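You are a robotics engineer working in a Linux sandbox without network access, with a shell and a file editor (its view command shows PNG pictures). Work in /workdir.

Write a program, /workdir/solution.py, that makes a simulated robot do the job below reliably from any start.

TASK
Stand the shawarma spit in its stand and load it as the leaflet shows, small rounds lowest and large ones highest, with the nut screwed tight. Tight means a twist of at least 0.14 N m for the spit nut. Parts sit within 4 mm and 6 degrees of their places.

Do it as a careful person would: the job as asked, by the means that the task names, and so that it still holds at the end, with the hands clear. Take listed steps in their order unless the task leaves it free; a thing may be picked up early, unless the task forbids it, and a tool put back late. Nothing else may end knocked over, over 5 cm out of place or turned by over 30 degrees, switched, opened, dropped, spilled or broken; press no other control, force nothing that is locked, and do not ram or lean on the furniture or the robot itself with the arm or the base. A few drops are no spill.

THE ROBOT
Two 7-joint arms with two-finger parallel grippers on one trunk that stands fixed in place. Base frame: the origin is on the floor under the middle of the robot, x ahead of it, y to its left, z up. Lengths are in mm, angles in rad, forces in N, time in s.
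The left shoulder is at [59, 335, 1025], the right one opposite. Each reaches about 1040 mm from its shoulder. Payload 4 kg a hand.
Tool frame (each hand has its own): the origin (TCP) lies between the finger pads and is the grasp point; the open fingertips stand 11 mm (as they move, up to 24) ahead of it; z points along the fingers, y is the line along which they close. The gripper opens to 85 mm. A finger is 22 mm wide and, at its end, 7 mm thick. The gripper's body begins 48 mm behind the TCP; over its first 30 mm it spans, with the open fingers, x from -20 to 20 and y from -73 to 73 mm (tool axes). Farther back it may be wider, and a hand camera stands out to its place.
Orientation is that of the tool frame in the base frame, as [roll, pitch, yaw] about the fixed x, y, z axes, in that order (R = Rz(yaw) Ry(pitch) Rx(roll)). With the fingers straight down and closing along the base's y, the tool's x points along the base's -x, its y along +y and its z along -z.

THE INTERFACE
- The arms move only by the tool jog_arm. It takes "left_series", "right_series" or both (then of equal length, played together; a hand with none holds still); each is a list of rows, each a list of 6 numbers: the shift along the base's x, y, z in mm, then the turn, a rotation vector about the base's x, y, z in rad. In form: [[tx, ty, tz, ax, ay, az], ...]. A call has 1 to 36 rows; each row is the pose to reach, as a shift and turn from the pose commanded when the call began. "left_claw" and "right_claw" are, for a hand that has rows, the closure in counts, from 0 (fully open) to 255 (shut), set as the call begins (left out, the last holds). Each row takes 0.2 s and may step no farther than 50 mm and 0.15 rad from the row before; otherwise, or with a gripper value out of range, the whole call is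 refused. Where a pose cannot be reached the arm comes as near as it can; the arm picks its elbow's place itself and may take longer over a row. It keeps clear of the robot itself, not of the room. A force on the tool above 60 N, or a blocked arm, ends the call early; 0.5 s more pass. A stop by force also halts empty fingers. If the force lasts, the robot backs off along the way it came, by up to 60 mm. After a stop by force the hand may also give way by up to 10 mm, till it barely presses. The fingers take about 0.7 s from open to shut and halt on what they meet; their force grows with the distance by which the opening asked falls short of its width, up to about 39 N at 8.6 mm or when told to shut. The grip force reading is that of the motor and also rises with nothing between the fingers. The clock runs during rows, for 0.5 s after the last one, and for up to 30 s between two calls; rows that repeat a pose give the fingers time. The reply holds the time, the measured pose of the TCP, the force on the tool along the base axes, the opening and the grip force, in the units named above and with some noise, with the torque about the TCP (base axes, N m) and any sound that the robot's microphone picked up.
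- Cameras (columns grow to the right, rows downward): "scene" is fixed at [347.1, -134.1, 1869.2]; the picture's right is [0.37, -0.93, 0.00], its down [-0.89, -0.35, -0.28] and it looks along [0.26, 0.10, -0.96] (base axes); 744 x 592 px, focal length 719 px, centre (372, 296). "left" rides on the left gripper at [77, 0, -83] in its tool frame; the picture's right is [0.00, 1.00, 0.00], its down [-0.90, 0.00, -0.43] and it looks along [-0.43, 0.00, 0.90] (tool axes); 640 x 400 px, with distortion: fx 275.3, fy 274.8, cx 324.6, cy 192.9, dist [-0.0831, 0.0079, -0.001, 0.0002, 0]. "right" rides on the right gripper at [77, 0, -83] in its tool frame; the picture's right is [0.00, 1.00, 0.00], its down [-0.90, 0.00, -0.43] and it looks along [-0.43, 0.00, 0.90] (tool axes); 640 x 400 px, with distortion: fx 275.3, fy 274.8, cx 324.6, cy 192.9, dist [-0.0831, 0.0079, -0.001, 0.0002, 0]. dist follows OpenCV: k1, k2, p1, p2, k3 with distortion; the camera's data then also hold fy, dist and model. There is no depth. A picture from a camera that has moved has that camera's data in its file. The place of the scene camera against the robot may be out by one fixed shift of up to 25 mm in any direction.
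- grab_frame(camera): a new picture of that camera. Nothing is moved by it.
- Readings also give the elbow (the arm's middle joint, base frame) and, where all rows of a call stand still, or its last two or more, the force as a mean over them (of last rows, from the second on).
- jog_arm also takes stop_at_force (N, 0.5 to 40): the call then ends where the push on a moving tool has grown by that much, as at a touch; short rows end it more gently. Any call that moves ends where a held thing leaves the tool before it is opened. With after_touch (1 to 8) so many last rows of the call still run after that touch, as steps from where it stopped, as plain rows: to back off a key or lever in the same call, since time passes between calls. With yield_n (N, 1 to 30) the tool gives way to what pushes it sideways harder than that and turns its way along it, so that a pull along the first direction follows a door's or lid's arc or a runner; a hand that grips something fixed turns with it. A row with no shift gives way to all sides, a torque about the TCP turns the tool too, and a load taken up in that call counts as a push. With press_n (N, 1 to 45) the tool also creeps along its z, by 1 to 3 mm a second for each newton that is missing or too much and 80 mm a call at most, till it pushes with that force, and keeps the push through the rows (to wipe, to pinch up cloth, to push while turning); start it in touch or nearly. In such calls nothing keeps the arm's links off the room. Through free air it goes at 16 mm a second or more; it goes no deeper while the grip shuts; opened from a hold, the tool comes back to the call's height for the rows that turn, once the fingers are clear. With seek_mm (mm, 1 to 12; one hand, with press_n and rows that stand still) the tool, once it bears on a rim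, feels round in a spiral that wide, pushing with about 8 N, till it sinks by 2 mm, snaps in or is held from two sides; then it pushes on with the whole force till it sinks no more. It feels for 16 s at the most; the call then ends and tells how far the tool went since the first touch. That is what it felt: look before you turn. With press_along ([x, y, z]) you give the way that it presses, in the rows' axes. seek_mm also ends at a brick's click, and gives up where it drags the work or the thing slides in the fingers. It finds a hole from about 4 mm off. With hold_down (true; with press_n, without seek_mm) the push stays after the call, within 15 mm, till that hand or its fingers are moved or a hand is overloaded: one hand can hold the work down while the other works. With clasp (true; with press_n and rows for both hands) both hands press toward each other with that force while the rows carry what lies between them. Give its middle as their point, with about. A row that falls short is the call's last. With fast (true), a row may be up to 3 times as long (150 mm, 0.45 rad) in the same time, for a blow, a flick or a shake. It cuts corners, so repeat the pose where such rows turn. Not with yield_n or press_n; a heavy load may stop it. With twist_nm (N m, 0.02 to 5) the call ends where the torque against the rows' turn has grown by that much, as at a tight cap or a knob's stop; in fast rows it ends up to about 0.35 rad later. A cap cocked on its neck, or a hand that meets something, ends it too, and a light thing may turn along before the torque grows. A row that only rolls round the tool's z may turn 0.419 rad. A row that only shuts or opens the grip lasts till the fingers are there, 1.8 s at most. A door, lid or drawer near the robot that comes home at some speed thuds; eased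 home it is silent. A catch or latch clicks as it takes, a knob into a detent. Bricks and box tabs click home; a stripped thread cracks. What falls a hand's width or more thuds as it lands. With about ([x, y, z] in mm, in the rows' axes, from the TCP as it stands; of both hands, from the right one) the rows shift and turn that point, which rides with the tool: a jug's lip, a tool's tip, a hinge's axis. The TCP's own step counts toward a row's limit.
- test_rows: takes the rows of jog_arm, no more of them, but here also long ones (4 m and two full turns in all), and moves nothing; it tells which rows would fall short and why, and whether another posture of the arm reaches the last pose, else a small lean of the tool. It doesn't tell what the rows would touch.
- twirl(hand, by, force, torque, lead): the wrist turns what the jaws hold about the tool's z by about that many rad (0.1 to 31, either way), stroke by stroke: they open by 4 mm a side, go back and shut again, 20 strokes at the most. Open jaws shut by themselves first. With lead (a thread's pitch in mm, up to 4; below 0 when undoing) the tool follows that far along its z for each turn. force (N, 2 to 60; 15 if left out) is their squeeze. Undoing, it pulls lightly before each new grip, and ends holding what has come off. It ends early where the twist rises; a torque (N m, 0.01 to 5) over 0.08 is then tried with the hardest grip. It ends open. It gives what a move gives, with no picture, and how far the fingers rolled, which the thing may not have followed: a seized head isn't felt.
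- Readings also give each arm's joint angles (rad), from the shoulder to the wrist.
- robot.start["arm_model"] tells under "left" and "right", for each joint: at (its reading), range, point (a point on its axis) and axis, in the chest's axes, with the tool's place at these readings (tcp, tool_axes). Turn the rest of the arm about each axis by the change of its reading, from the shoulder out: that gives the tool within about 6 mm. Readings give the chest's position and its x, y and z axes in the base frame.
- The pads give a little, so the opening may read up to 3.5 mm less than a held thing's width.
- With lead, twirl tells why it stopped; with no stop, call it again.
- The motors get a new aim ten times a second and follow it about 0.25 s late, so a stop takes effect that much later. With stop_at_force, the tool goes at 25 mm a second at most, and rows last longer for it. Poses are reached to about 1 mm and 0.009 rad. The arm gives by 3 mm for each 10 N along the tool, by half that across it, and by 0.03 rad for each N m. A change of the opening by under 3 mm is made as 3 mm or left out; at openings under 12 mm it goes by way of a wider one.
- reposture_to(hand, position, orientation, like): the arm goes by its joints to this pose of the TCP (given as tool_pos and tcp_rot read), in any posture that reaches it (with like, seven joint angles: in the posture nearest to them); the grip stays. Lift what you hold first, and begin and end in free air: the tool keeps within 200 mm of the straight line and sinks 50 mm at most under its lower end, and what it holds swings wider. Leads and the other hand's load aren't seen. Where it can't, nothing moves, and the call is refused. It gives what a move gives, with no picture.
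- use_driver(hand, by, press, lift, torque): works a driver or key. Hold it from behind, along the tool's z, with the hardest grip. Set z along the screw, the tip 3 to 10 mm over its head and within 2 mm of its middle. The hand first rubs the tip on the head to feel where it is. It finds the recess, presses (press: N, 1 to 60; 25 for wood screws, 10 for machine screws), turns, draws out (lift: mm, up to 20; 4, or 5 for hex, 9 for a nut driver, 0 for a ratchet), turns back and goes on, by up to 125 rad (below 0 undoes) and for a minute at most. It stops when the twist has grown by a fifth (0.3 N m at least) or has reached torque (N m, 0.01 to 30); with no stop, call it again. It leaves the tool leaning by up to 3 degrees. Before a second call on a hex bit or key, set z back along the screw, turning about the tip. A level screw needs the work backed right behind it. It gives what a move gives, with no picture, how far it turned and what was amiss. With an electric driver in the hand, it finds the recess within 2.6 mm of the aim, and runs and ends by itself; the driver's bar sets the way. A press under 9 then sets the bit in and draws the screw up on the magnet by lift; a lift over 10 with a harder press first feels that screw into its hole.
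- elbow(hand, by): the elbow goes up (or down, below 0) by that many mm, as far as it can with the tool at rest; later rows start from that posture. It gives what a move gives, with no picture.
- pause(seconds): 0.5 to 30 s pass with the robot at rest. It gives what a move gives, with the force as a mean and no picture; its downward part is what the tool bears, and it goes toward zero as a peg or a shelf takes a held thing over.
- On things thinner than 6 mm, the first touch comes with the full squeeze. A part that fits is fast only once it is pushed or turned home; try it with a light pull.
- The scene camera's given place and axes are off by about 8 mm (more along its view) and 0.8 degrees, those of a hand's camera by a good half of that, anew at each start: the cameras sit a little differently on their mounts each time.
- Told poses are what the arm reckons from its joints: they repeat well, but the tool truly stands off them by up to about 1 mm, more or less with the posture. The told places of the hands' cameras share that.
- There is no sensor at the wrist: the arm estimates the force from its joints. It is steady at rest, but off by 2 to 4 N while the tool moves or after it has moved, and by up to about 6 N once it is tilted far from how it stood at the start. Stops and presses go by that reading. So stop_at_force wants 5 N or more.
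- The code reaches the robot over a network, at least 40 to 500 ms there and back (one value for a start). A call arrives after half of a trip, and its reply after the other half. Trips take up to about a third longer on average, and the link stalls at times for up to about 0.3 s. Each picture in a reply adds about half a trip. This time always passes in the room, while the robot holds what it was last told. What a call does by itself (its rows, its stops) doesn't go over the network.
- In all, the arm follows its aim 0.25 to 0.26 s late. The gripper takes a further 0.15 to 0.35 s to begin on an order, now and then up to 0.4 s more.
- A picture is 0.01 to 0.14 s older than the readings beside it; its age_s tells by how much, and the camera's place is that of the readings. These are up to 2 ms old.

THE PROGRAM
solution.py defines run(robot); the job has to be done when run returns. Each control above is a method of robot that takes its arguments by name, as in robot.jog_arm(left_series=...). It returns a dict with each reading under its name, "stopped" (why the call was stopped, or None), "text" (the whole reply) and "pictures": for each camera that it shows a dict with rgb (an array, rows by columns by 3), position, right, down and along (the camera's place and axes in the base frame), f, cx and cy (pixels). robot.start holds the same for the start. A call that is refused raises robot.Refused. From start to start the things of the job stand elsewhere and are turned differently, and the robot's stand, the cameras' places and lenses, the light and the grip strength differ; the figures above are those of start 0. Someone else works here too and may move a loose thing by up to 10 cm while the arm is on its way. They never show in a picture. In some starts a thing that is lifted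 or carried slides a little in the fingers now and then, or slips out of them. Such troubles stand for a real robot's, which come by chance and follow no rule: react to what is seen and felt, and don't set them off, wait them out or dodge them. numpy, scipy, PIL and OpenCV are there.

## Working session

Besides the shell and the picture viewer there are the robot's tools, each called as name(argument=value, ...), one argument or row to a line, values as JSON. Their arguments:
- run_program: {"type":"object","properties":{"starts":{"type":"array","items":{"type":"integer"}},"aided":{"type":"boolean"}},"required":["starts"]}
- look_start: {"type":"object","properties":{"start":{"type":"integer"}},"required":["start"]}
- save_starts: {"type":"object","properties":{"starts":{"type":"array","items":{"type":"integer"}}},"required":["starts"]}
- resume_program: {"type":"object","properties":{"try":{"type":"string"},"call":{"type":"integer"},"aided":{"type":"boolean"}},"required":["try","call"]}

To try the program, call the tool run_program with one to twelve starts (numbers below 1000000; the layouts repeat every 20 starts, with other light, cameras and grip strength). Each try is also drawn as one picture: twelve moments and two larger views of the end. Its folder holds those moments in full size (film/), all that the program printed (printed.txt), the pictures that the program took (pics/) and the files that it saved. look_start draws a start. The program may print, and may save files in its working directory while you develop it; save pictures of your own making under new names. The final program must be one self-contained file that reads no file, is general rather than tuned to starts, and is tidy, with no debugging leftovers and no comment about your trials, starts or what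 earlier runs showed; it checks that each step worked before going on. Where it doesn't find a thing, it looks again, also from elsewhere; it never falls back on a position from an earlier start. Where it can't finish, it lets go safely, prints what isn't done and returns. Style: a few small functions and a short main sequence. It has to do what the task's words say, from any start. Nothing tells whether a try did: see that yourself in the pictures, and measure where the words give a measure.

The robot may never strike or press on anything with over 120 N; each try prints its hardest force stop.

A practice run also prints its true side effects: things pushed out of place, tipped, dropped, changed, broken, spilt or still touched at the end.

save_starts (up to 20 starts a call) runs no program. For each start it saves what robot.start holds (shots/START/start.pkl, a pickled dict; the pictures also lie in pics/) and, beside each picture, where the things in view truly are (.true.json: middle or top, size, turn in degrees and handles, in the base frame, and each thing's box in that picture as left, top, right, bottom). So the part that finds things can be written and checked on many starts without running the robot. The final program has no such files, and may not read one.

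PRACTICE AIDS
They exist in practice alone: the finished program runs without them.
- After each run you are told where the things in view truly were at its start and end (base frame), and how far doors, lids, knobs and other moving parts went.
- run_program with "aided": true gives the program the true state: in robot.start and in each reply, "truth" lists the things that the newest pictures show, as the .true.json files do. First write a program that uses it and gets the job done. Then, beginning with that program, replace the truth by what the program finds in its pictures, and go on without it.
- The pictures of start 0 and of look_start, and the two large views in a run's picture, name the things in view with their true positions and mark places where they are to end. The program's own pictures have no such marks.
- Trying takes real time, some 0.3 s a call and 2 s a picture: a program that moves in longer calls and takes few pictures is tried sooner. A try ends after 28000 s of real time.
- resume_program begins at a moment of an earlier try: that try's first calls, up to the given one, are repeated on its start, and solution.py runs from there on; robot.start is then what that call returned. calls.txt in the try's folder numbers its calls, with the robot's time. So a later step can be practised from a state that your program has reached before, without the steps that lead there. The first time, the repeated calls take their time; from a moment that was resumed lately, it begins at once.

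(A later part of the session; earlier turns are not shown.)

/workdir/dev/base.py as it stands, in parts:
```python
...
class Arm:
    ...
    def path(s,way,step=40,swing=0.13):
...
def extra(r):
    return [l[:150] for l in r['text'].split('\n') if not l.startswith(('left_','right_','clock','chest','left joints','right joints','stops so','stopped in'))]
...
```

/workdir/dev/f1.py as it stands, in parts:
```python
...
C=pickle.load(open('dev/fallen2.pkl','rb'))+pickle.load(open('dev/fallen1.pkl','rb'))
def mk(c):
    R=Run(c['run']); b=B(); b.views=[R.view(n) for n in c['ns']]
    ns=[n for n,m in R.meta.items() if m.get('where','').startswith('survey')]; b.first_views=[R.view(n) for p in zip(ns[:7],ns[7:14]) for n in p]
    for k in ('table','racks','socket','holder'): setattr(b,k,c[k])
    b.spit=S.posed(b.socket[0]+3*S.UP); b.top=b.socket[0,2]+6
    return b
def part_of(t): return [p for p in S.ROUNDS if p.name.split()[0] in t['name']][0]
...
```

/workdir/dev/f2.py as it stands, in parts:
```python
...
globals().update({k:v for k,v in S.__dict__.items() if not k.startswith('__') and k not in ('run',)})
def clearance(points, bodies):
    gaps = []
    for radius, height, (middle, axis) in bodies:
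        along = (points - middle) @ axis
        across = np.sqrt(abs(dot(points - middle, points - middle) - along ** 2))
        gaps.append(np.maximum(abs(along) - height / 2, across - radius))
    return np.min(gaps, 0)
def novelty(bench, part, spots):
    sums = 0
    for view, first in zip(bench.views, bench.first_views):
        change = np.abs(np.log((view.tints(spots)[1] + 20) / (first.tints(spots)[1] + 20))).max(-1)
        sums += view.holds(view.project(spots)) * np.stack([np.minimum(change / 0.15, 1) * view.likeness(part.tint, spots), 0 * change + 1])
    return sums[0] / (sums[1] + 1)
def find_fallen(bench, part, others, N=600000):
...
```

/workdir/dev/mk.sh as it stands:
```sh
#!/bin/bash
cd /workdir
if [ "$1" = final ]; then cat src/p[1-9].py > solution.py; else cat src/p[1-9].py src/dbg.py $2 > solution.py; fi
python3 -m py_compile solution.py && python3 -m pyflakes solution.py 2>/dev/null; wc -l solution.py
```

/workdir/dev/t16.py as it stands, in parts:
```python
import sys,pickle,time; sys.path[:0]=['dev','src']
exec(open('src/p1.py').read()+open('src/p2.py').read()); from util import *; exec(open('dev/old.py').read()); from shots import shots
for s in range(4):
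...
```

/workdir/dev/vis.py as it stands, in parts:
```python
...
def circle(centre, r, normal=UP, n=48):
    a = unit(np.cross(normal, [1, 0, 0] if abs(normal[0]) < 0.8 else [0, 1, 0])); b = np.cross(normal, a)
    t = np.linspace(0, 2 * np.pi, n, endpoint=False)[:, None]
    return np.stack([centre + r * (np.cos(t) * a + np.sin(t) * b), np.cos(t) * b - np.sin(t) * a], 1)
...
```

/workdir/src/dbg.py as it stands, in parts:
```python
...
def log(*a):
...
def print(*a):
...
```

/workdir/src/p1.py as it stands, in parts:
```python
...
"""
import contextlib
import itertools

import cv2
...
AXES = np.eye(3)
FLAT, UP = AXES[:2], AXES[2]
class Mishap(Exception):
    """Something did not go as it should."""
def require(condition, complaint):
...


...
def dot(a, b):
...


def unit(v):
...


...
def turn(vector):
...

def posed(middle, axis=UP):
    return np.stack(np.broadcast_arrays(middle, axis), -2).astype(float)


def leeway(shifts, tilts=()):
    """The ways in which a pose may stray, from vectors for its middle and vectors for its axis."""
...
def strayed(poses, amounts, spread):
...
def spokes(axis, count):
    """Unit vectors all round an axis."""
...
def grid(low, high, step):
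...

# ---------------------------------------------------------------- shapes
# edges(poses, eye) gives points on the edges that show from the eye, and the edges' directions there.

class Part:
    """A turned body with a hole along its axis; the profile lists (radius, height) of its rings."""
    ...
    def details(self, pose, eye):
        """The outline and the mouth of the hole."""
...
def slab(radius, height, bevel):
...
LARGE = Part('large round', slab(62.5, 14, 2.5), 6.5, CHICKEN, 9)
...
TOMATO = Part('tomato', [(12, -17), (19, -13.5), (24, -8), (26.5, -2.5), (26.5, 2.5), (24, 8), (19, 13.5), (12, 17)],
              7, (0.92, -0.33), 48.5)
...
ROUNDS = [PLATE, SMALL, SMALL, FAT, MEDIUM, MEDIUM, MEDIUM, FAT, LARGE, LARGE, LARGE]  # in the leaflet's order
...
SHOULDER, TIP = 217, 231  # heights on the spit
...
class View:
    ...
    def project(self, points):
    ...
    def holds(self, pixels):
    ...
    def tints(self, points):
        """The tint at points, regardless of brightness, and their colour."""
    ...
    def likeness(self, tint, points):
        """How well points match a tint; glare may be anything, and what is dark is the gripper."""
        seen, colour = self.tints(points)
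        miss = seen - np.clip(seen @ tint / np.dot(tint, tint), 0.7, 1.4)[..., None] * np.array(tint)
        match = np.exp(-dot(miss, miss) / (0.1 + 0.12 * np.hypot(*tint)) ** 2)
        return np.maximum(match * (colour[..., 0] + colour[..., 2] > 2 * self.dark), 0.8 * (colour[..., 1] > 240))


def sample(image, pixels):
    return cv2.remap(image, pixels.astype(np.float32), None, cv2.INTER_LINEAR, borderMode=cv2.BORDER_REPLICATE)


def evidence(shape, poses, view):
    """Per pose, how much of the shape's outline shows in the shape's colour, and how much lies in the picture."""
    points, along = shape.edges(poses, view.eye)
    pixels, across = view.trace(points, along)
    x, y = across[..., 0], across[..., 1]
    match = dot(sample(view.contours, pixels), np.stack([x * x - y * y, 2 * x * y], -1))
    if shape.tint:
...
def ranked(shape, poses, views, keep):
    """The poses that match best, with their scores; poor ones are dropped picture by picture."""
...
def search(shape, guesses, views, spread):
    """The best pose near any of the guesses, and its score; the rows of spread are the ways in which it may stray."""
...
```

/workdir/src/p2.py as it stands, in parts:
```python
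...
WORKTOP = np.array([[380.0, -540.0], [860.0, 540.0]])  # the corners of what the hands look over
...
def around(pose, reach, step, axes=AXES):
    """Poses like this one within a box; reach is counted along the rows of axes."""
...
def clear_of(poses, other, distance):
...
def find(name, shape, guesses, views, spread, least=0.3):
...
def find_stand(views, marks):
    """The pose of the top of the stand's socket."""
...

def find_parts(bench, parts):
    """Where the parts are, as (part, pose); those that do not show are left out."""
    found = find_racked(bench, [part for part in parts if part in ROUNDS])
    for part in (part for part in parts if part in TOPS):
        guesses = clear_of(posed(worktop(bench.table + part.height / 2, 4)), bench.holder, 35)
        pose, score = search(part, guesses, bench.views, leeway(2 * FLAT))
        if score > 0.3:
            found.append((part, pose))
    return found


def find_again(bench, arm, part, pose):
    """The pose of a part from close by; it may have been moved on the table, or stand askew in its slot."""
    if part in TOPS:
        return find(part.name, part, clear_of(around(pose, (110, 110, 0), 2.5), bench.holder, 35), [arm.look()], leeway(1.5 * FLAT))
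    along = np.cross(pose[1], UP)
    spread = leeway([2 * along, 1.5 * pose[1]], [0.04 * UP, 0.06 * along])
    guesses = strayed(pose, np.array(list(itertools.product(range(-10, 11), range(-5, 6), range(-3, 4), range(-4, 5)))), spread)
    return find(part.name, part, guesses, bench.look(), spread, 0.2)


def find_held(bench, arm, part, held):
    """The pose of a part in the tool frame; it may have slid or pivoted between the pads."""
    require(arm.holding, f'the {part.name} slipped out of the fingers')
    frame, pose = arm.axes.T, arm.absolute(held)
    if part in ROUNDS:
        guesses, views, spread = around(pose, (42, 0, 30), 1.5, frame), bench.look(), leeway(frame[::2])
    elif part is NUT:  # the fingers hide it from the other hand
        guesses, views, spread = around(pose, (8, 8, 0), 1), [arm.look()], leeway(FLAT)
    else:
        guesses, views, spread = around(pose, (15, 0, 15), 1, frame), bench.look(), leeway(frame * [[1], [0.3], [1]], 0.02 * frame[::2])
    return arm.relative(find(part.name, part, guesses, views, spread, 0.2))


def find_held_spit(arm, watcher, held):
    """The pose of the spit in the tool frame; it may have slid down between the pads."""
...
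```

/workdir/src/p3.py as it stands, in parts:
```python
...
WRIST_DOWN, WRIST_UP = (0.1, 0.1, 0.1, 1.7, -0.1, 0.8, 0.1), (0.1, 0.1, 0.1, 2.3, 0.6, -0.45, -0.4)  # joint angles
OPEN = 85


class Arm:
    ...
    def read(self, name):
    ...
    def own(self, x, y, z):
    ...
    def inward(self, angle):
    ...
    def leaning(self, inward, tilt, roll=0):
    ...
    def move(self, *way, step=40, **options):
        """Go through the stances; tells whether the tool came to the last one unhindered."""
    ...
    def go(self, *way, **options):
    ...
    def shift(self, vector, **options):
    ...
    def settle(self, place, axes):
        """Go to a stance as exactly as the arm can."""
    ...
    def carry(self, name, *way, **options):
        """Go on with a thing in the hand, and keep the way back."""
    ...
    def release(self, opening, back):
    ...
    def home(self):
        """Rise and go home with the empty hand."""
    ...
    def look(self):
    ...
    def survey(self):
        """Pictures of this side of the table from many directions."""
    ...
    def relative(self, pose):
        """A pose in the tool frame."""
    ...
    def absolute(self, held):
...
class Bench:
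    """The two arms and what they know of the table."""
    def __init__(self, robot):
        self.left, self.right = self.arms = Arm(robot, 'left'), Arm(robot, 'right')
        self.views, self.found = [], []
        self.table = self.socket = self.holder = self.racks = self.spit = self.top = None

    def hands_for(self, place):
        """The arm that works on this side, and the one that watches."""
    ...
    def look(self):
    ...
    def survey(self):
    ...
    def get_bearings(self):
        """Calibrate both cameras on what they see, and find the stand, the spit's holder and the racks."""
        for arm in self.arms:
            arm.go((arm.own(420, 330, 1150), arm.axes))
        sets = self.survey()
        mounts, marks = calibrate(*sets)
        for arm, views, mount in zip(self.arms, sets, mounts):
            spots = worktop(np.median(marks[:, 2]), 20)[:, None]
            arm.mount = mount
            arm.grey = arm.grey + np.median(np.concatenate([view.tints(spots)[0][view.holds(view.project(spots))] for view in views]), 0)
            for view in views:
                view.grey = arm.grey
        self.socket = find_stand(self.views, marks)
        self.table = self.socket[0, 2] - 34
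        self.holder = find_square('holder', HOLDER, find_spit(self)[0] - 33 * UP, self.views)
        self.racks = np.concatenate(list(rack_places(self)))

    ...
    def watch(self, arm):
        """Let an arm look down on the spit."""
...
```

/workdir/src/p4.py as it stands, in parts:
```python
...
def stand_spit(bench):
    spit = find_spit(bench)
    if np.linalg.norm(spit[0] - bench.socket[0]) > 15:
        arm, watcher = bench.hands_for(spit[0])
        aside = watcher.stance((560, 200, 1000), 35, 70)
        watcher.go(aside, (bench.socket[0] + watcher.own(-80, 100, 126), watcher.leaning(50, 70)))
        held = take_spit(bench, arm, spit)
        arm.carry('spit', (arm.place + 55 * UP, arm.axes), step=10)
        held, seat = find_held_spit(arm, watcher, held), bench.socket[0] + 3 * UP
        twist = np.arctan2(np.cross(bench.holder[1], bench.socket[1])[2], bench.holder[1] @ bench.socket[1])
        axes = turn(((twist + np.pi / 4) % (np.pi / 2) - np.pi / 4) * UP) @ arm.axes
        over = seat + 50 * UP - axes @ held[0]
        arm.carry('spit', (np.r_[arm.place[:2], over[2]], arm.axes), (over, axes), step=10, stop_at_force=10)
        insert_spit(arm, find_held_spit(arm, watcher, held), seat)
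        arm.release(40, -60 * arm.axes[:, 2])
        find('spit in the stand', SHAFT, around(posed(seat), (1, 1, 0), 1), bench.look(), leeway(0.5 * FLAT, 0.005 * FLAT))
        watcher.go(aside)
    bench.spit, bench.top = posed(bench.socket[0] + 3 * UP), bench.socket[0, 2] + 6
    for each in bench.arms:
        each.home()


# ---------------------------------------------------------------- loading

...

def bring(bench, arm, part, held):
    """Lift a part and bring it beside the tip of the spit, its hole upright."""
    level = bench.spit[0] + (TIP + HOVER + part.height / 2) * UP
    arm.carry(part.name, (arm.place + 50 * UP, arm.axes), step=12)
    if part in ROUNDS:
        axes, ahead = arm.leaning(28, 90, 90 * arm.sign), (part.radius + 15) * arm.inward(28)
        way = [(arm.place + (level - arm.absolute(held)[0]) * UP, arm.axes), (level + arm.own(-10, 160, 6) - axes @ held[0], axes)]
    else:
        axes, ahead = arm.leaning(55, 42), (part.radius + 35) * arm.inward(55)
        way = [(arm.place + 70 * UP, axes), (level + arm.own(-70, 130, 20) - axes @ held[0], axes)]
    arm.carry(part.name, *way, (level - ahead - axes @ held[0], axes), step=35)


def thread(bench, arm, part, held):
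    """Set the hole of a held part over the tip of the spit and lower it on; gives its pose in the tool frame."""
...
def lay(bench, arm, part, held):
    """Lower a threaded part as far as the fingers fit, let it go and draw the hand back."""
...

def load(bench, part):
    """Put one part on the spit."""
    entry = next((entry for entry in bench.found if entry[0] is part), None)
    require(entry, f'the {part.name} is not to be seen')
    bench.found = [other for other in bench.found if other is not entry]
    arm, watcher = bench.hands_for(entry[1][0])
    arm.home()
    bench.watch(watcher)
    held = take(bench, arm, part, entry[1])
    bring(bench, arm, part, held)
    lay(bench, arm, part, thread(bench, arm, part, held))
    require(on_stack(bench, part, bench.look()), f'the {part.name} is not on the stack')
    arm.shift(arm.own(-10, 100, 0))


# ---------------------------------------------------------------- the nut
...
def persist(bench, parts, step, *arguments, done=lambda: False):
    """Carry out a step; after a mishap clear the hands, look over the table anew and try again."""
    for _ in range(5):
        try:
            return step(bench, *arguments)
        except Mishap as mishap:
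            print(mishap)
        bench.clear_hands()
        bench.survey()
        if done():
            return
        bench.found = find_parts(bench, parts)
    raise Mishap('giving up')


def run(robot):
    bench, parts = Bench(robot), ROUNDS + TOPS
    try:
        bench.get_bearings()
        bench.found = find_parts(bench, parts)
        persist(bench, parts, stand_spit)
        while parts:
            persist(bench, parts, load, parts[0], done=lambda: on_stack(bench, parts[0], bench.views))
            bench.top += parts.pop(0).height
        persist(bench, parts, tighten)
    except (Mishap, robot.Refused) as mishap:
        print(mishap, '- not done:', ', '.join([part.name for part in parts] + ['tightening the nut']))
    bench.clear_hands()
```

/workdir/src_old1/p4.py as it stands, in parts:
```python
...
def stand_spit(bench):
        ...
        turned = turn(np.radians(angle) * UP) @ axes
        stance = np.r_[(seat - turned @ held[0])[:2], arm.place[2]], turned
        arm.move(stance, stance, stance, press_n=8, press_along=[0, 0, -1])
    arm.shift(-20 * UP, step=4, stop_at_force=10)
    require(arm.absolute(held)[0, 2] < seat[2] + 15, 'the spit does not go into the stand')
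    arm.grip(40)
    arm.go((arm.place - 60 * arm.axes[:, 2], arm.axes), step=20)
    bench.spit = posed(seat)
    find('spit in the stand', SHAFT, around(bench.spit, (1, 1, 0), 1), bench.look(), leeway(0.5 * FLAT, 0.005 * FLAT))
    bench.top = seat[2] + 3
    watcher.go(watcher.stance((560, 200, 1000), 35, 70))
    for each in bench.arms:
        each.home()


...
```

```bash
cd /workdir && python3 - <<'E'
p=open('src/p1.py').read()
p=p.replace("import contextlib\nimport itertools\n","import collections\nimport contextlib\nimport copy\nimport itertools\n")
p=p.replace('''def posed(middle, axis=UP):''','''def aligning(a, b):
    """The shortest turn that takes the direction a to b."""
    return turn(unit(np.cross(a, b)) * np.arccos(np.clip(a @ b, -1, 1)))


def posed(middle, axis=UP):''')
p=p.replace('''

# ---------------------------------------------------------------- shapes''','''

def clearance(points, bodies):
    """How far points lie outside the nearest of some cylinders, each given as (radius, height, pose)."""
    least = np.inf
    for radius, height, (middle, axis) in bodies:
        along = (points - middle) @ axis
        across = np.sqrt(abs(dot(points - middle, points - middle) - along ** 2))
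        least = np.minimum(least, np.maximum(abs(along) - height / 2, across - radius))
    return least


# ---------------------------------------------------------------- shapes''')
p=p.replace('''        return np.maximum(match * (colour[..., 0] + colour[..., 2] > 2 * self.dark), 0.8 * (colour[..., 1] > 240))
''','''        return np.maximum(match * (colour[..., 0] + colour[..., 2] > 2 * self.dark), 0.8 * (colour[..., 1] > 240))

    def change(self, earlier, points):
        """How much the colour at points has changed since an earlier view, from 0 to 1."""
        ratio = (self.tints(points)[1] + 20) / (earlier.tints(points)[1] + 20)
        return np.minimum(abs(np.log(ratio)).max(-1) / 0.15, 1)

    def since(self, earlier):
        """This view with those contours faded that an earlier one from the same place had too."""
        view = copy.copy(self)
        view.contours = self.contours - 0.6 * earlier.contours
        return view
''')
open('src/p1.py','w').write(p)

p=open('src/p2.py').read()
old=p[p.index("def find_again("):p.index("def find_held(")]
new='''def obstacles(bench, found):
    """Cylinders around the table, the fittings, the stack and the parts that are found."""
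    posts = [(2000, 0, bench.spit), (86, 20, bench.spit), (6, 37 + TIP, bench.spit), (23, 34, bench.holder),
             (LARGE.radius, bench.top - bench.table, bench.spit)] + [(8, 31, pose) for pose in bench.racks[::23]]
    return ([(radius, 2 * height, posed(np.r_[pose[0, :2], bench.table])) for radius, height, pose in posts]
            + [(part.radius, part.height, pose) for part, pose in found])


def new_spots(bench, part, others):
    """The places where the table has most taken on the colour of a round since the first survey."""
    spots = grid((*WORKTOP[0] - [0, 80], bench.table + part.height / 2), (*WORKTOP[1] + [100, 80], bench.table + part.radius + 30), 5)
    rows, votes, counts = spots.reshape(len(np.unique(spots[:, 0])), -1, 3), 0, 1
    for view, first in zip(bench.views, bench.first_views):
        inside = view.holds(view.project(rows))
        votes, counts = votes + inside * view.change(first, rows) * view.likeness(part.tint, rows), counts + inside
    spots = spots[np.argsort(-(votes / counts).ravel())[:60000]]
    return spots[clearance(spots, obstacles(bench, others)) > 2][:12000]


def with_fallen(bench, parts, found):
    """What is found, headed by the next round wherever it has fallen; the poorest match of its kind is checked anew."""
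    part, random = parts[0], np.random.default_rng(0)
    doubtful = [pose for other, pose in found if other is part][parts.count(part) - 1:]
    others = [(other, pose) for other, pose in found if not any(pose is each for each in doubtful)]
    middles = np.repeat(new_spots(bench, part, others), 50, 0)
    guesses = posed(middles + random.uniform(-2.5, 2.5, middles.shape), unit(random.normal(size=middles.shape) * [1, 1, 1.5]))
    lowest = guesses[:, 0, 2] - part.radius * np.hypot(*guesses[:, 1, :2].T) - part.height / 2 * abs(guesses[:, 1, 2])
    views = [view.since(first) for view, first in zip(bench.views, bench.first_views)]
    fallen, _ = search(part, guesses[abs(lowest - bench.table - 15) < 21], views, leeway(3 * AXES, 0.07 * AXES))
    (pose,), (score,) = ranked(part, np.array(doubtful + [fallen]), bench.views, 1)
    return [(part, pose)] + others if score > 0.3 else found


def find_again(bench, arm, part, pose):
    """The pose of a part from close by; it may have been moved on the table, or stand askew."""
    if abs(pose[1] @ arm.axes[:, 1]) < 0.5:  # the camera looks at its face
        return find(part.name, part, clear_of(around(pose, (110, 110, 0), 2.5), bench.holder, 35), [arm.look()], leeway(1.5 * FLAT))
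    across = unit(np.cross(arm.axes[:, 2] * [1, 1, 0], pose[1]))
    along = np.cross(pose[1], across)
    spread = leeway([2 * along, 1.5 * pose[1]], [0.04 * across, 0.06 * along])
    guesses = strayed(pose, np.array(list(itertools.product(range(-10, 11), range(-5, 6), range(-3, 4), range(-4, 5)))), spread)
    return find(part.name, part, guesses, bench.look(), spread, 0.2)


'''
p=p.replace(old,new)
open('src/p2.py','w').write(p)

p=open('src/p3.py').read()
p=p.replace('''        self.views, self.found = [], []
        self.table = self.socket = self.holder = self.racks = self.spit = self.top = None
''','''        self.first_views, self.views, self.found, self.loaded = [], [], [], []
        self.table = self.socket = self.holder = self.racks = None

    @property
    def spit(self):
        """The pose of the spit when it stands in the stand."""
        return posed(self.socket[0] + 3 * UP)

    @property
    def top(self):
        return self.socket[0, 2] + 6 + sum(part.height for part in self.loaded)
''')
p=p.replace('''        self.socket = find_stand(self.views, marks)
''','''        self.first_views, self.socket = self.views, find_stand(self.views, marks)
''')
open('src/p3.py','w').write(p)

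p=open('src/p4.py').read()
p=p.replace('''    bench.spit, bench.top = posed(bench.socket[0] + 3 * UP), bench.socket[0, 2] + 6
''','')
p=p.replace("held, seat = find_held_spit(arm, watcher, held), bench.socket[0] + 3 * UP","held, seat = find_held_spit(arm, watcher, held), bench.spit[0]")
p=p.replace("around(posed(seat), (1, 1, 0), 1)","around(bench.spit, (1, 1, 0), 1)")
old=p[p.index("# ---------------------------------------------------------------- loading"):p.index("def bring(")]
new='''# ---------------------------------------------------------------- taking

# The tool's axes, the part's pose in the tool frame, the way out to a place for a close look, and the two openings.
Grip = collections.namedtuple('Grip', 'axes held back opening squeeze')


def face_grip(part, y, z):
    """A grip on the two faces of a round."""
    spare = (LARGE.radius - part.radius) / 4  # keeps the knuckles off larger neighbours
    held = posed((part.radius + spare - 0.5) * AXES[2], AXES[1])
    return Grip(np.column_stack([np.cross(y, z), y, z]), held, -50 * z, part.radius / 2, part.squeeze)


def usual_grip(arm, part, pose):
    """The grip for a round in its rack, or for one of the parts that stand on the table."""
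    if part in ROUNDS:
        across = -np.sign(pose[1, 1]) * pose[1]
        ahead = unit(np.cross(UP, across))
        return face_grip(part, across, unit(ahead - 0.45 * np.cross(across, ahead)))
    axes = arm.leaning(30, 42)
    middle = [-4, 0, 15] + (part.height / 2 - (14 if part is TOMATO else 11)) * UP @ axes
    return Grip(axes, posed(middle, UP @ axes), 60 * UP, 2 * part.radius + 16, part.squeeze)


def fingertip(opening):
    """How far the fingertips stand ahead of the TCP."""
    return np.sqrt(57.15 ** 2 - (opening / 2 - 5.87) ** 2) - 32.85


def pinch(arm, part, normal, inward):
    """A grip on a lying round, with the corner of the inner finger in its hole and the outer one, a little lower, at its rim."""
    dip = turn(-arm.sign * np.radians(part.height / 2 - 3) * arm.inward(inward))
    axes, opening = aligning(UP, normal) @ dip @ arm.leaning(inward, 45), part.radius + 6
    middle = [-11, arm.sign * (opening / 2 + 3.5), fingertip(opening)] + (6 - part.height / 2) * normal @ axes
    return Grip(axes, posed(middle, normal @ axes), 35 * normal, opening, part.radius - 9.5)


def hand_points(opening):
    """Points of the hand and the wrist in the tool frame."""
    half, tip = opening / 2, fingertip(opening)
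    finger = np.r_[grid((-11, half, tip - 22), (11, half + 7, tip), 7.33), grid((-11, half, -44), (11, half + 11, 0), 11),
                   grid((-16, half, -80), (16, half + 32, -48), 16)]
    return np.r_[finger, finger * [1, -1, 1], grid((-52, -40, -120), (97, 40, -80), 20), grid((-45, -45, -330), (45, 45, -150), 30)]


def free_grips(bench, arm, part, pose):
    """The grips on a fallen round that leave room for the hand, the most promising first."""
    normal, bodies, rated = pose[1] * np.copysign(1, pose[1, 2]), obstacles(bench, bench.found), []
    faces = [(face_grip(part, y, z), 3) for z in spokes(normal, 36) for y in (normal, -normal)]
    for grip, bonus in faces + [(pinch(arm, part, normal, inward), 0) for inward in range(-60, 100, 10)]:
        place = pose[0] - grip.axes @ grip.held[0]
        strain = Rotation.from_matrix(grip.axes.T @ arm.leaning(15, 50)).magnitude()
        if strain < 1.6 and 270 < np.linalg.norm(place - 310 * grip.axes[:, 2] - arm.own(*SHOULDER_JOINT)) < 700:
            way = [share * grip.back + rise * UP for share in (0, 0.5, 1) for rise in (0, 30, 90)]
            room = clearance(place + np.array(way)[:, None] + hand_points(grip.opening) @ grip.axes.T, bodies).min()
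            rated += [(min(room, 6) + bonus - 3 * strain + np.random.uniform(0, 1.5), grip)] * int(room > -4)
    return [grip for _, grip in sorted(rated, key=lambda each: -each[0])]


def take(bench, arm, part, pose, grip):
    """Grip a part after a close look at it; gives its pose in the tool frame."""
    arm.opening = grip.opening
    for _ in range(3):
        before = pose[0] - grip.axes @ grip.held[0] + grip.back
        arm.go((before + 90 * UP, grip.axes), (before, grip.axes))
        expected, pose = pose, find_again(bench, arm, part, pose)
        if part in ROUNDS or np.linalg.norm(pose[0] - expected[0]) < 10:
            break
        arm.shift(90 * UP)
    skew = aligning(expected[1], pose[1])
    place = pose[0] - skew @ grip.axes @ grip.held[0]
    axes = grip.axes if expected[1] @ pose[1] > 0.992 else skew @ grip.axes  # a slight skew straightens in the grip
    arm.settle(place + skew @ grip.back, axes)
    arm.move((place, axes), step=8, stop_at_force=8)
    require(np.linalg.norm(arm.place - place) < 4, f'the way to the {part.name} is blocked')
    arm.grip(grip.squeeze)
    require(arm.holding, f'the fingers missed the {part.name}')
    held = grip.held.copy()
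    held[0, ::2] = arm.relative(pose)[0, ::2]
    return held


def hand_over(bench, giver, taker, part, held):
    """Let the other hand take a pinched round by its faces; gives its pose in that hand."""
    middle, axes = bench.spit[0] + taker.own(30, 110, TIP + 55), pinch(giver, part, UP, 50).axes
    raised = giver.place + (middle - giver.absolute(held)[0]) * UP
    giver.carry(part.name, (raised, giver.axes), (middle - axes @ held[0], axes), step=20)
    _, y, z = taker.leaning(35, 90, 90 * taker.sign).T
    held = take(bench, taker, part, giver.absolute(held), face_grip(part, y, z))
    giver.release(giver.read('gripper_width') + 5, 50 * UP)
    giver.home()
    taker.way_back = [(np.r_[taker.place[:2], bench.table + 100], taker.axes)]
    return held


def retrieve(bench, arm, other, part, pose):
    """Pick up a fallen round; gives the hand that has it in the end, the free hand, and the round's pose in the tool frame."""
    other.home()
    for grip in free_grips(bench, arm, part, pose)[:5]:
        before = pose[0] - grip.axes @ grip.held[0] + grip.back
        if arm.move((np.r_[before[:2], 1050], grip.axes)):
            held, offset = take(bench, arm, part, pose, grip), (pose[0] - bench.spit[0]) * [1, 1, 0]
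            aside = unit(offset) * max(0, part.radius + LARGE.radius + 12 - np.linalg.norm(offset))  # out from under the stack
            arm.carry(part.name, (arm.place + 8 * UP, arm.axes), (arm.place + 14 * UP + aside, arm.axes), step=5)
            return (arm, other, held) if held[1, 1] == 1 else (other, arm, hand_over(bench, arm, other, part, held))
        arm.home()
    raise Mishap(f'there is no room to grip the {part.name}')


# ---------------------------------------------------------------- loading

HOVER = 12


'''
p=p.replace(old,new)
old=p[p.index("def load("):p.index("    lay(bench, arm, part, thread(")]
new='''def load(bench, part):
    """Put one part on the spit."""
    pose = next((pose for other, pose in bench.found if other is part), None)
    require(pose is not None, f'the {part.name} is not to be seen')
    bench.found = [entry for entry in bench.found if entry[1] is not pose]
    arm, watcher = bench.hands_for(pose[0])
    arm.home()
    if part in ROUNDS and not in_rack(bench, pose):
        arm, watcher, held = retrieve(bench, arm, watcher, part, pose)
    else:
        bench.watch(watcher)
        held = take(bench, arm, part, pose, usual_grip(arm, part, pose))
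    bring(bench, arm, part, held)
    bench.watch(watcher)
'''
p=p.replace(old,new)
p=p.replace('''        bench.found = find_parts(bench, parts)
    raise Mishap('giving up')''','''        bench.found = find_parts(bench, parts)
        if parts and parts[0] in ROUNDS:
            bench.found = with_fallen(bench, parts, bench.found)
    raise Mishap('giving up')''')
p=p.replace("bench.top += parts.pop(0).height","bench.loaded.append(parts.pop(0))")
open('src/p4.py','w').write(p)

p=open('src/p3.py').read()
p=p.replace("OPEN = 85\n","SHOULDER_JOINT, OPEN = (59, 335, 1025), 85\n")
open('src/p3.py','w').write(p)
p=open('src/p2.py').read()
p=p.replace('''def find_parts(bench, parts):''','''def in_rack(bench, pose):
    """Whether a round stands upright and square in a rack."""
    nearest = bench.racks[np.linalg.norm(bench.racks[:, 0] - pose[0], axis=1).argmin()]
    return abs(pose[1] @ nearest[1]) > 0.999 and np.linalg.norm((pose - nearest)[0, :2]) < 15


def find_parts(bench, parts):''')
open('src/p2.py','w').write(p)
E
dev/mk.sh
cat > dev/f3.py <<'E'
import sys,re,time,copy; sys.path.insert(0,'dev')
from f1 import *
class Rob:
    start={}
res={}
for i in range(int(sys.argv[1]),len(C),2):
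    c=C[i]; b0=mk(c); t=c['t']; part=part_of(t)
    b=S.Bench(Rob()); 
    for k in ('table','racks','socket','holder','views','first_views'): setattr(b,k,getattr(b0,k))
    parts=list(S.ROUNDS); extra=[]
    for u in c['all']:
        if u is not t and ('round' in u['name'] or 'plate' in u['name']) and (abs(u['tilt']-90)>9):
            parts.remove(part_of(u)); extra.append((S.Part('x',S.slab(part_of(u).radius,14 if abs(u['tilt']-90)<60 else 60,1),1,None),S.posed(u['centre'],S.UP if abs(u['tilt']-90)>60 else S.AXES[1])))
    parts.remove(part); parts=[part]+parts+S.TOPS
    t0=time.time(); F=S.find_parts(b,parts)+extra; F=S.with_fallen(b,parts,F); t1=time.time()
    p,pose=F[0]; b.found=F[1:]; arm=b.hands_for(pose[0])[0]
    score=S.ranked(p,pose[None],b.views,1)[1][0]
    G=S.free_grips(b,arm,p,pose); out=''
    for g in G[:2]:
        place=pose[0]-g.axes@g.held[0]; room=S.clearance(place+S.hand_points(g.opening)@g.axes.T,S.obstacles(b,b.found)).min()
        out+=f" [{'face' if g.held[1,1]==1 else 'pinch'} z {(g.axes[:,2]*10).round().astype(int)} x {(g.axes[:,0]*10).round().astype(int)} room {room:.0f}]"
    print(i,part.name[:5],t['centre'],t['tilt'],'|',p.name[:5],pose[0]-t['centre'],f"tilt {np.degrees(np.arccos(abs(pose[1,2]))):.0f} sc {score:.2f} {t1-t0:.0f}+{time.time()-t1:.0f}s n{len(G)}",out,flush=True)
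E
export OMP_NUM_THREADS=1 OPENBLAS_NUM_THREADS=1; (python3 dev/f3.py 0 > v/o0.txt &  python3 dev/f3.py 1 > v/o1.txt; wait); sort -n v/o0.txt v/o1.txt
```

```text
1120 solution.py
0 fat r [753.0, -327.0, 793.0] 40 | fat r [0.1 0.3 3.4] tilt 39 sc 0.53 18+0s n8  [face z [10 -2 -1] x [2 8 6] room 7] [face z [ 9 -3 -2] x [4 7 6] room 5]
1 large [555.0, 227.0, 756.0] 9 | large [-0.3  1.3  0.8] tilt 7 sc 0.69 16+0s n24  [pinch z [ 7 -1 -7] x [ 7 -1  7] room 18] [pinch z [ 6 -3 -7] x [ 6 -4  7] room 18]
2 small [773.0, 305.0, 801.0] 58 | small [-1.8 -0.5  1.7] tilt 59 sc 0.54 17+0s n1  [pinch z [ 2  2 -9] x [ 3 -9 -2] room 9]
3 mediu [783.0, -69.0, 760.0] 15 | mediu [-0.2  0.7  0.4] tilt 13 sc 0.72 16+0s n4  [pinch z [ 5  5 -7] x [8 2 6] room -2] [pinch z [ 4 -4 -8] x [ 5 -7  5] room -0]
4 fat r [573.0, 153.0, 764.0] 157 | fat r [-0.8  1.1 -0.5] tilt 19 sc 0.60 17+0s n20  [pinch z [ 7 -5 -5] x [ 3 -4  8] room 7] [pinch z [ 9 -2 -4] x [ 4 -1  9] room 19]
5 fat r [751.0, -340.0, 791.0] 63 | fat r [-179.8  496.   -20.1] tilt 25 sc 0.57 18+0s n0 
6 mediu [748.0, -444.0, 750.0] 4 | mediu [0.4 2.  2.9] tilt 4 sc 0.66 16+0s n13  [pinch z [ 6  4 -7] x [6 3 7] room 6] [pinch z [ 5  5 -7] x [6 4 7] room 7]
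7 large [802.0, 23.0, 761.0] 166 | large [-1.5  1.   0.2] tilt 12 sc 0.77 16+0s n9  [pinch z [ 5 -2 -8] x [8 0 6] room 9] [pinch z [ 6 -1 -8] x [8 1 6] room 11]
8 fat r [755.0, -327.0, 793.0] 40 | fat r [-2.2 -0.1  2.2] tilt 39 sc 0.51 18+0s n8  [face z [10 -2 -1] x [2 8 6] room 5] [face z [ 9 -3 -2] x [3 7 6] room 5]
9 large [627.0, 281.0, 747.0] 180 | large [-0.7  1.2  2. ] tilt 4 sc 0.75 15+0s n20  [pinch z [ 3 -7 -7] x [ 4 -5  8] room 5] [pinch z [ 2 -7 -7] x [ 3 -6  8] room 6]
10 large [802.0, 52.0, 759.0] 168 | large [-0.7  0.3  0.6] tilt 10 sc 0.79 16+0s n5  [pinch z [ 6 -2 -8] x [8 0 6] room 5] [pinch z [ 5 -4 -8] x [ 8 -1  6] room 4]
11 fat r [653.0, 296.0, 747.0] 0 | fat r [-1.1  0.4  2.1] tilt 5 sc 0.72 17+0s n16  [pinch z [ 6 -4 -7] x [ 6 -3  7] room 2] [pinch z [ 7 -2 -7] x [7 0 7] room 1]
12 foot  [731.0, -215.0, 802.0] 123 | foot  [-1.3 -0.5  0.6] tilt 56 sc 0.42 17+0s n9  [pinch z [ 4 -2 -9] x [ 3  9 -1] room 7] [face z [10  1 -2] x [ 2 -5  8] room 1]
13 small [752.0, 267.0, 802.0] 121 | small [ 3.4 -1.5 -8.8] tilt 55 sc 0.56 17+0s n0 
14 mediu [883.0, -200.0, 747.0] 180 | mediu [-0.7  0.4  0.5] tilt 2 sc 0.70 17+0s n2  [pinch z [ 7  0 -7] x [7 0 7] room -4] [pinch z [ 5 -5 -7] x [ 4 -6  7] room -1]
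15 fat r [756.0, -310.0, 806.0] 58 | fat r [-1.6  0.4  2.2] tilt 58 sc 0.56 18+0s n6  [face z [10  1  2] x [-3  5  8] room 0] [face z [10  0  1] x [-1  5  8] room -0]
16 large [736.0, 132.0, 774.0] 28 | large [0.1 1.3 0.7] tilt 27 sc 0.61 16+0s n10  [face z [ 7 -7 -2] x [7 6 4] room 2] [pinch z [ 7  7 -4] x [4 1 9] room 4]
17 small [759.0, 309.0, 811.0] 66 | small [-2.5 -0.9  0.4] tilt 66 sc 0.60 17+0s n6  [face z [10  1 -1] x [1 4 9] room 4] [face z [10  1  1] x [-1  4  9] room 1]
18 fat r [677.0, 209.0, 759.0] 8 | fat r [-1.3  0.1  2. ] tilt 10 sc 0.55 17+0s n14  [pinch z [ 8 -3 -6] x [ 6 -2  8] room 13] [pinch z [ 8 -2 -6] x [6 0 8] room 16]
19 fat r [676.0, -320.0, 757.0] 13 | fat r [ 0.  -1.3  2.4] tilt 13 sc 0.54 17+0s n18  [pinch z [ 8  1 -5] x [5 1 8] room 12] [pinch z [ 8 -1 -5] x [ 5 -1  8] room 17]
20 foot  [751.0, -190.0, 777.0] 135 | foot  [ 179.5 -162.9   -8. ] tilt 53 sc 0.63 17+0s n4  [face z [ 6  3 -8] x [-2 10  2] room 27] [face z [ 6  1 -8] x [-1 10  1] room 25]
21 small [761.0, 296.0, 787.0] 117 | small [0.7 1.7 2.7] tilt 62 sc 0.38 18+0s n9  [face z [ 9  2 -4] x [ 5 -4  8] room 11] [face z [ 8  3 -6] x [ 6 -4  7] room 7]
22 small [760.0, -287.0, 792.0] 156 | small [-2.   0.4  0.1] tilt 20 sc 0.54 18+0s n6  [face z [ 9  3 -2] x [ 4 -9  3] room 5] [pinch z [ 1  4 -9] x [3 8 4] room 8]
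23 fat r [779.0, 163.0, 795.0] 100 | fat r [0.1 1.3 0.3] tilt 80 sc 0.43 18+0s n0 
24 small [818.0, -60.0, 747.0] 0 | small [-1.4  0.9 -0.2] tilt 2 sc 0.72 18+0s n4  [pinch z [ 7 -2 -7] x [ 6 -3  7] room 3] [pinch z [ 7 -3 -7] x [ 6 -4  7] room 2]
25 mediu [746.0, 245.0, 797.0] 46 | mediu [-1.8  0.7  0.3] tilt 43 sc 0.56 18+0s n11  [face z [10 -1 -1] x [2 7 7] room 7] [face z [ 9 -2 -2] x [3 7 7] room 8]
26 mediu [829.0, -46.0, 761.0] 0 | mediu [-1.9  0.1  0.3] tilt 2 sc 0.75 18+0s n0 
27 large [749.0, 73.0, 766.0] 167 | large [-0.9  0.5 -1.5] tilt 11 sc 0.75 18+0s n5  [pinch z [ 5  3 -8] x [6 6 6] room 8] [pinch z [ 5  2 -8] x [7 5 6] room 4]
28 mediu [856.0, -532.0, 747.0] 180 | mediu [-1.7  1.2  1.8] tilt 2 sc 0.71 19+0s n10  [pinch z [ 7  2 -7] x [7 1 7] room 7] [pinch z [ 7  3 -7] x [7 2 7] room 8]
29 large [748.0, 90.0, 772.0] 174 | large [-0.4  2.2 -0.5] tilt 5 sc 0.73 19+0s n9  [pinch z [ 7  3 -7] x [6 2 7] room 6] [pinch z [ 7  4 -7] x [6 3 8] room 14]
30 small [766.0, 305.0, 801.0] 59 | small [-1.2  0.2  1. ] tilt 56 sc 0.55 18+0s n8  [face z [10 -1 -1] x [1 6 8] room -0] [face z [10  1  2] x [-3  5  8] room 0]
31 fat r [782.0, -331.0, 792.0] 129 | fat r [-2.8 -0.1  1.3] tilt 50 sc 0.56 19+1s n6  [face z [10  2 -2] x [ 2 -6  7] room 5] [face z [ 9  3 -3] x [ 4 -6  7] room -1]
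32 fat r [785.0, -330.0, 792.0] 127 | fat r [-2.3  0.3  0.7] tilt 53 sc 0.56 19+1s n0 
33 fat r [801.0, -336.0, 789.0] 141 | fat r [-2.2 -0.5  0.2] tilt 38 sc 0.58 18+1s n6  [pinch z [ 6 -1 -8] x [7 7 3] room 7] [pinch z [ 5 -1 -9] x [6 8 3] room 13]
34 large [840.0, 97.0, 788.0] 145 | large [  7.1 -47.5 -41. ] tilt 2 sc 0.80 16+0s n10  [pinch z [ 7 -3 -7] x [ 7 -2  7] room 3] [pinch z [ 7 -2 -7] x [ 7 -1  7] room 3]
```

```bash
cd /workdir && cat > dev/f4.py <<'E'
import sys,re,time,copy; sys.path.insert(0,'dev')
from f1 import *
class Rob:
    start={}
ims=[]
for i in map(int,sys.argv[1:]):
    c=C[i]; b0=mk(c); t=c['t']; part=part_of(t)
    b=S.Bench(Rob())
    for k in ('table','racks','socket','holder','views','first_views'): setattr(b,k,getattr(b0,k))
    parts=list(S.ROUNDS); extra=[]
    for u in c['all']:
        if u is not t and ('round' in u['name'] or 'plate' in u['name']) and (abs(u['tilt']-90)>9):
            parts.remove(part_of(u)); extra.append((S.Part('x',S.slab(part_of(u).radius,14 if abs(u['tilt']-90)<60 else 60,1),1,None),S.posed(u['centre'],S.UP if abs(u['tilt']-90)>60 else S.AXES[1])))
    parts.remove(part); parts=[part]+parts+S.TOPS
    F=S.find_parts(b,parts)+extra; F=S.with_fallen(b,parts,F)
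    print(i,t); 
    for p,q in F:
        if abs(q[0,1]-t['centre'][1])<70 and q[0,0]>700: print('   ',p.name,q[0],q[1]*10)
    print('   true',[(u['name'][:5],u['centre'],u['tilt']) for u in c['all'] if abs(u['centre'][1]-t['centre'][1])<70 and u['centre'][0]>700])
    ctr=np.array(t['centre'])
    for v in b.views[(0 if ctr[1]>0 else 1)::2][:5]:
        im=cv2.resize(v.rgb,None,fx=2,fy=2,interpolation=cv2.INTER_CUBIC)
        for p in v.project(F[0][0].details(F[0][1],v.eye)[0]): cv2.circle(im,tuple((2*p+.5).astype(int)),1,(0,255,0),-1)
        x,y=np.clip((2*v.project(ctr)).astype(int),0,[1279,799]); ims.append(cv2.copyMakeBorder(im,200,200,200,200,0)[y+80:y+320,x+50:x+350].copy())
cv2.imwrite('v/a.png',np.vstack([np.hstack(ims[i:i+5]) for i in range(0,len(ims),5)])[...,::-1])
E
python3 dev/f4.py 13 23 32 21
```

```text
13 {'name': 'small chicken round', 'centre': [752.0, 267.0, 802.0], 'size': [86.0, 86.0, 14.0], 'yaw': 105.0, 'tilt': 121, 'foot_top_z': [757.0, 847.0]}
    small round [755.4 265.5 793.2] [ 0.3 -8.2 -5.7]
    medium round [761.1 233.7 798.2] [ 0. 10.  0.]
   true [('small', [752.0, 267.0, 802.0], 121), ('mediu', [760.0, 236.0, 799.0], 96), ('large', [761.0, 336.0, 809.0], 85)]
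23 {'name': 'fat round', 'centre': [779.0, 163.0, 795.0], 'size': [96.0, 96.0, 14.0], 'yaw': 165.0, 'tilt': 100, 'foot_top_z': [727.0, 863.0]}
    fat round [779.1 164.3 795.3] [0.5 9.8 1.7]
    large round [762.  140.5 808.9] [ 0. 10.  0.]
   true [('fat r', [779.0, 163.0, 795.0], 100), ('large', [760.0, 143.0, 809.0], 96)]
32 {'name': 'fat round', 'centre': [785.0, -330.0, 792.0], 'size': [96.0, 96.0, 14.0], 'yaw': 143.0, 'tilt': 127, 'foot_top_z': [733.0, 850.0]}
    fat round [ 782.7 -329.7  792.7] [ 0.1 -7.9 -6.1]
    small round [ 757.6 -285.5  789.5] [ 0. 10.  0.]
    medium round [ 755.3 -381.7  799.5] [ 0. 10.  0.]
    fat round [ 782.1 -342.7  794.5] [ 0. 10.  0.]
   true [('small', [760.0, -286.0, 789.0], 90), ('mediu', [758.0, -381.0, 799.0], 95), ('fat r', [785.0, -330.0, 792.0], 127)]
21 {'name': 'small chicken round', 'centre': [761.0, 296.0, 787.0], 'size': [86.0, 86.0, 14.0], 'yaw': 107.0, 'tilt': 117, 'foot_top_z': [740.0, 834.0]}
    small round [761.7 297.7 789.7] [ 0.  -8.8 -4.7]
    large round [763.4 332.9 808.9] [ 0. 10.  0.]
    medium round [762.  240.5 798.9] [ 0. 10.  0.]
   true [('small', [761.0, 296.0, 787.0], 117), ('mediu', [760.0, 240.0, 799.0], 90), ('large', [761.0, 331.0, 809.0], 90)]
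```

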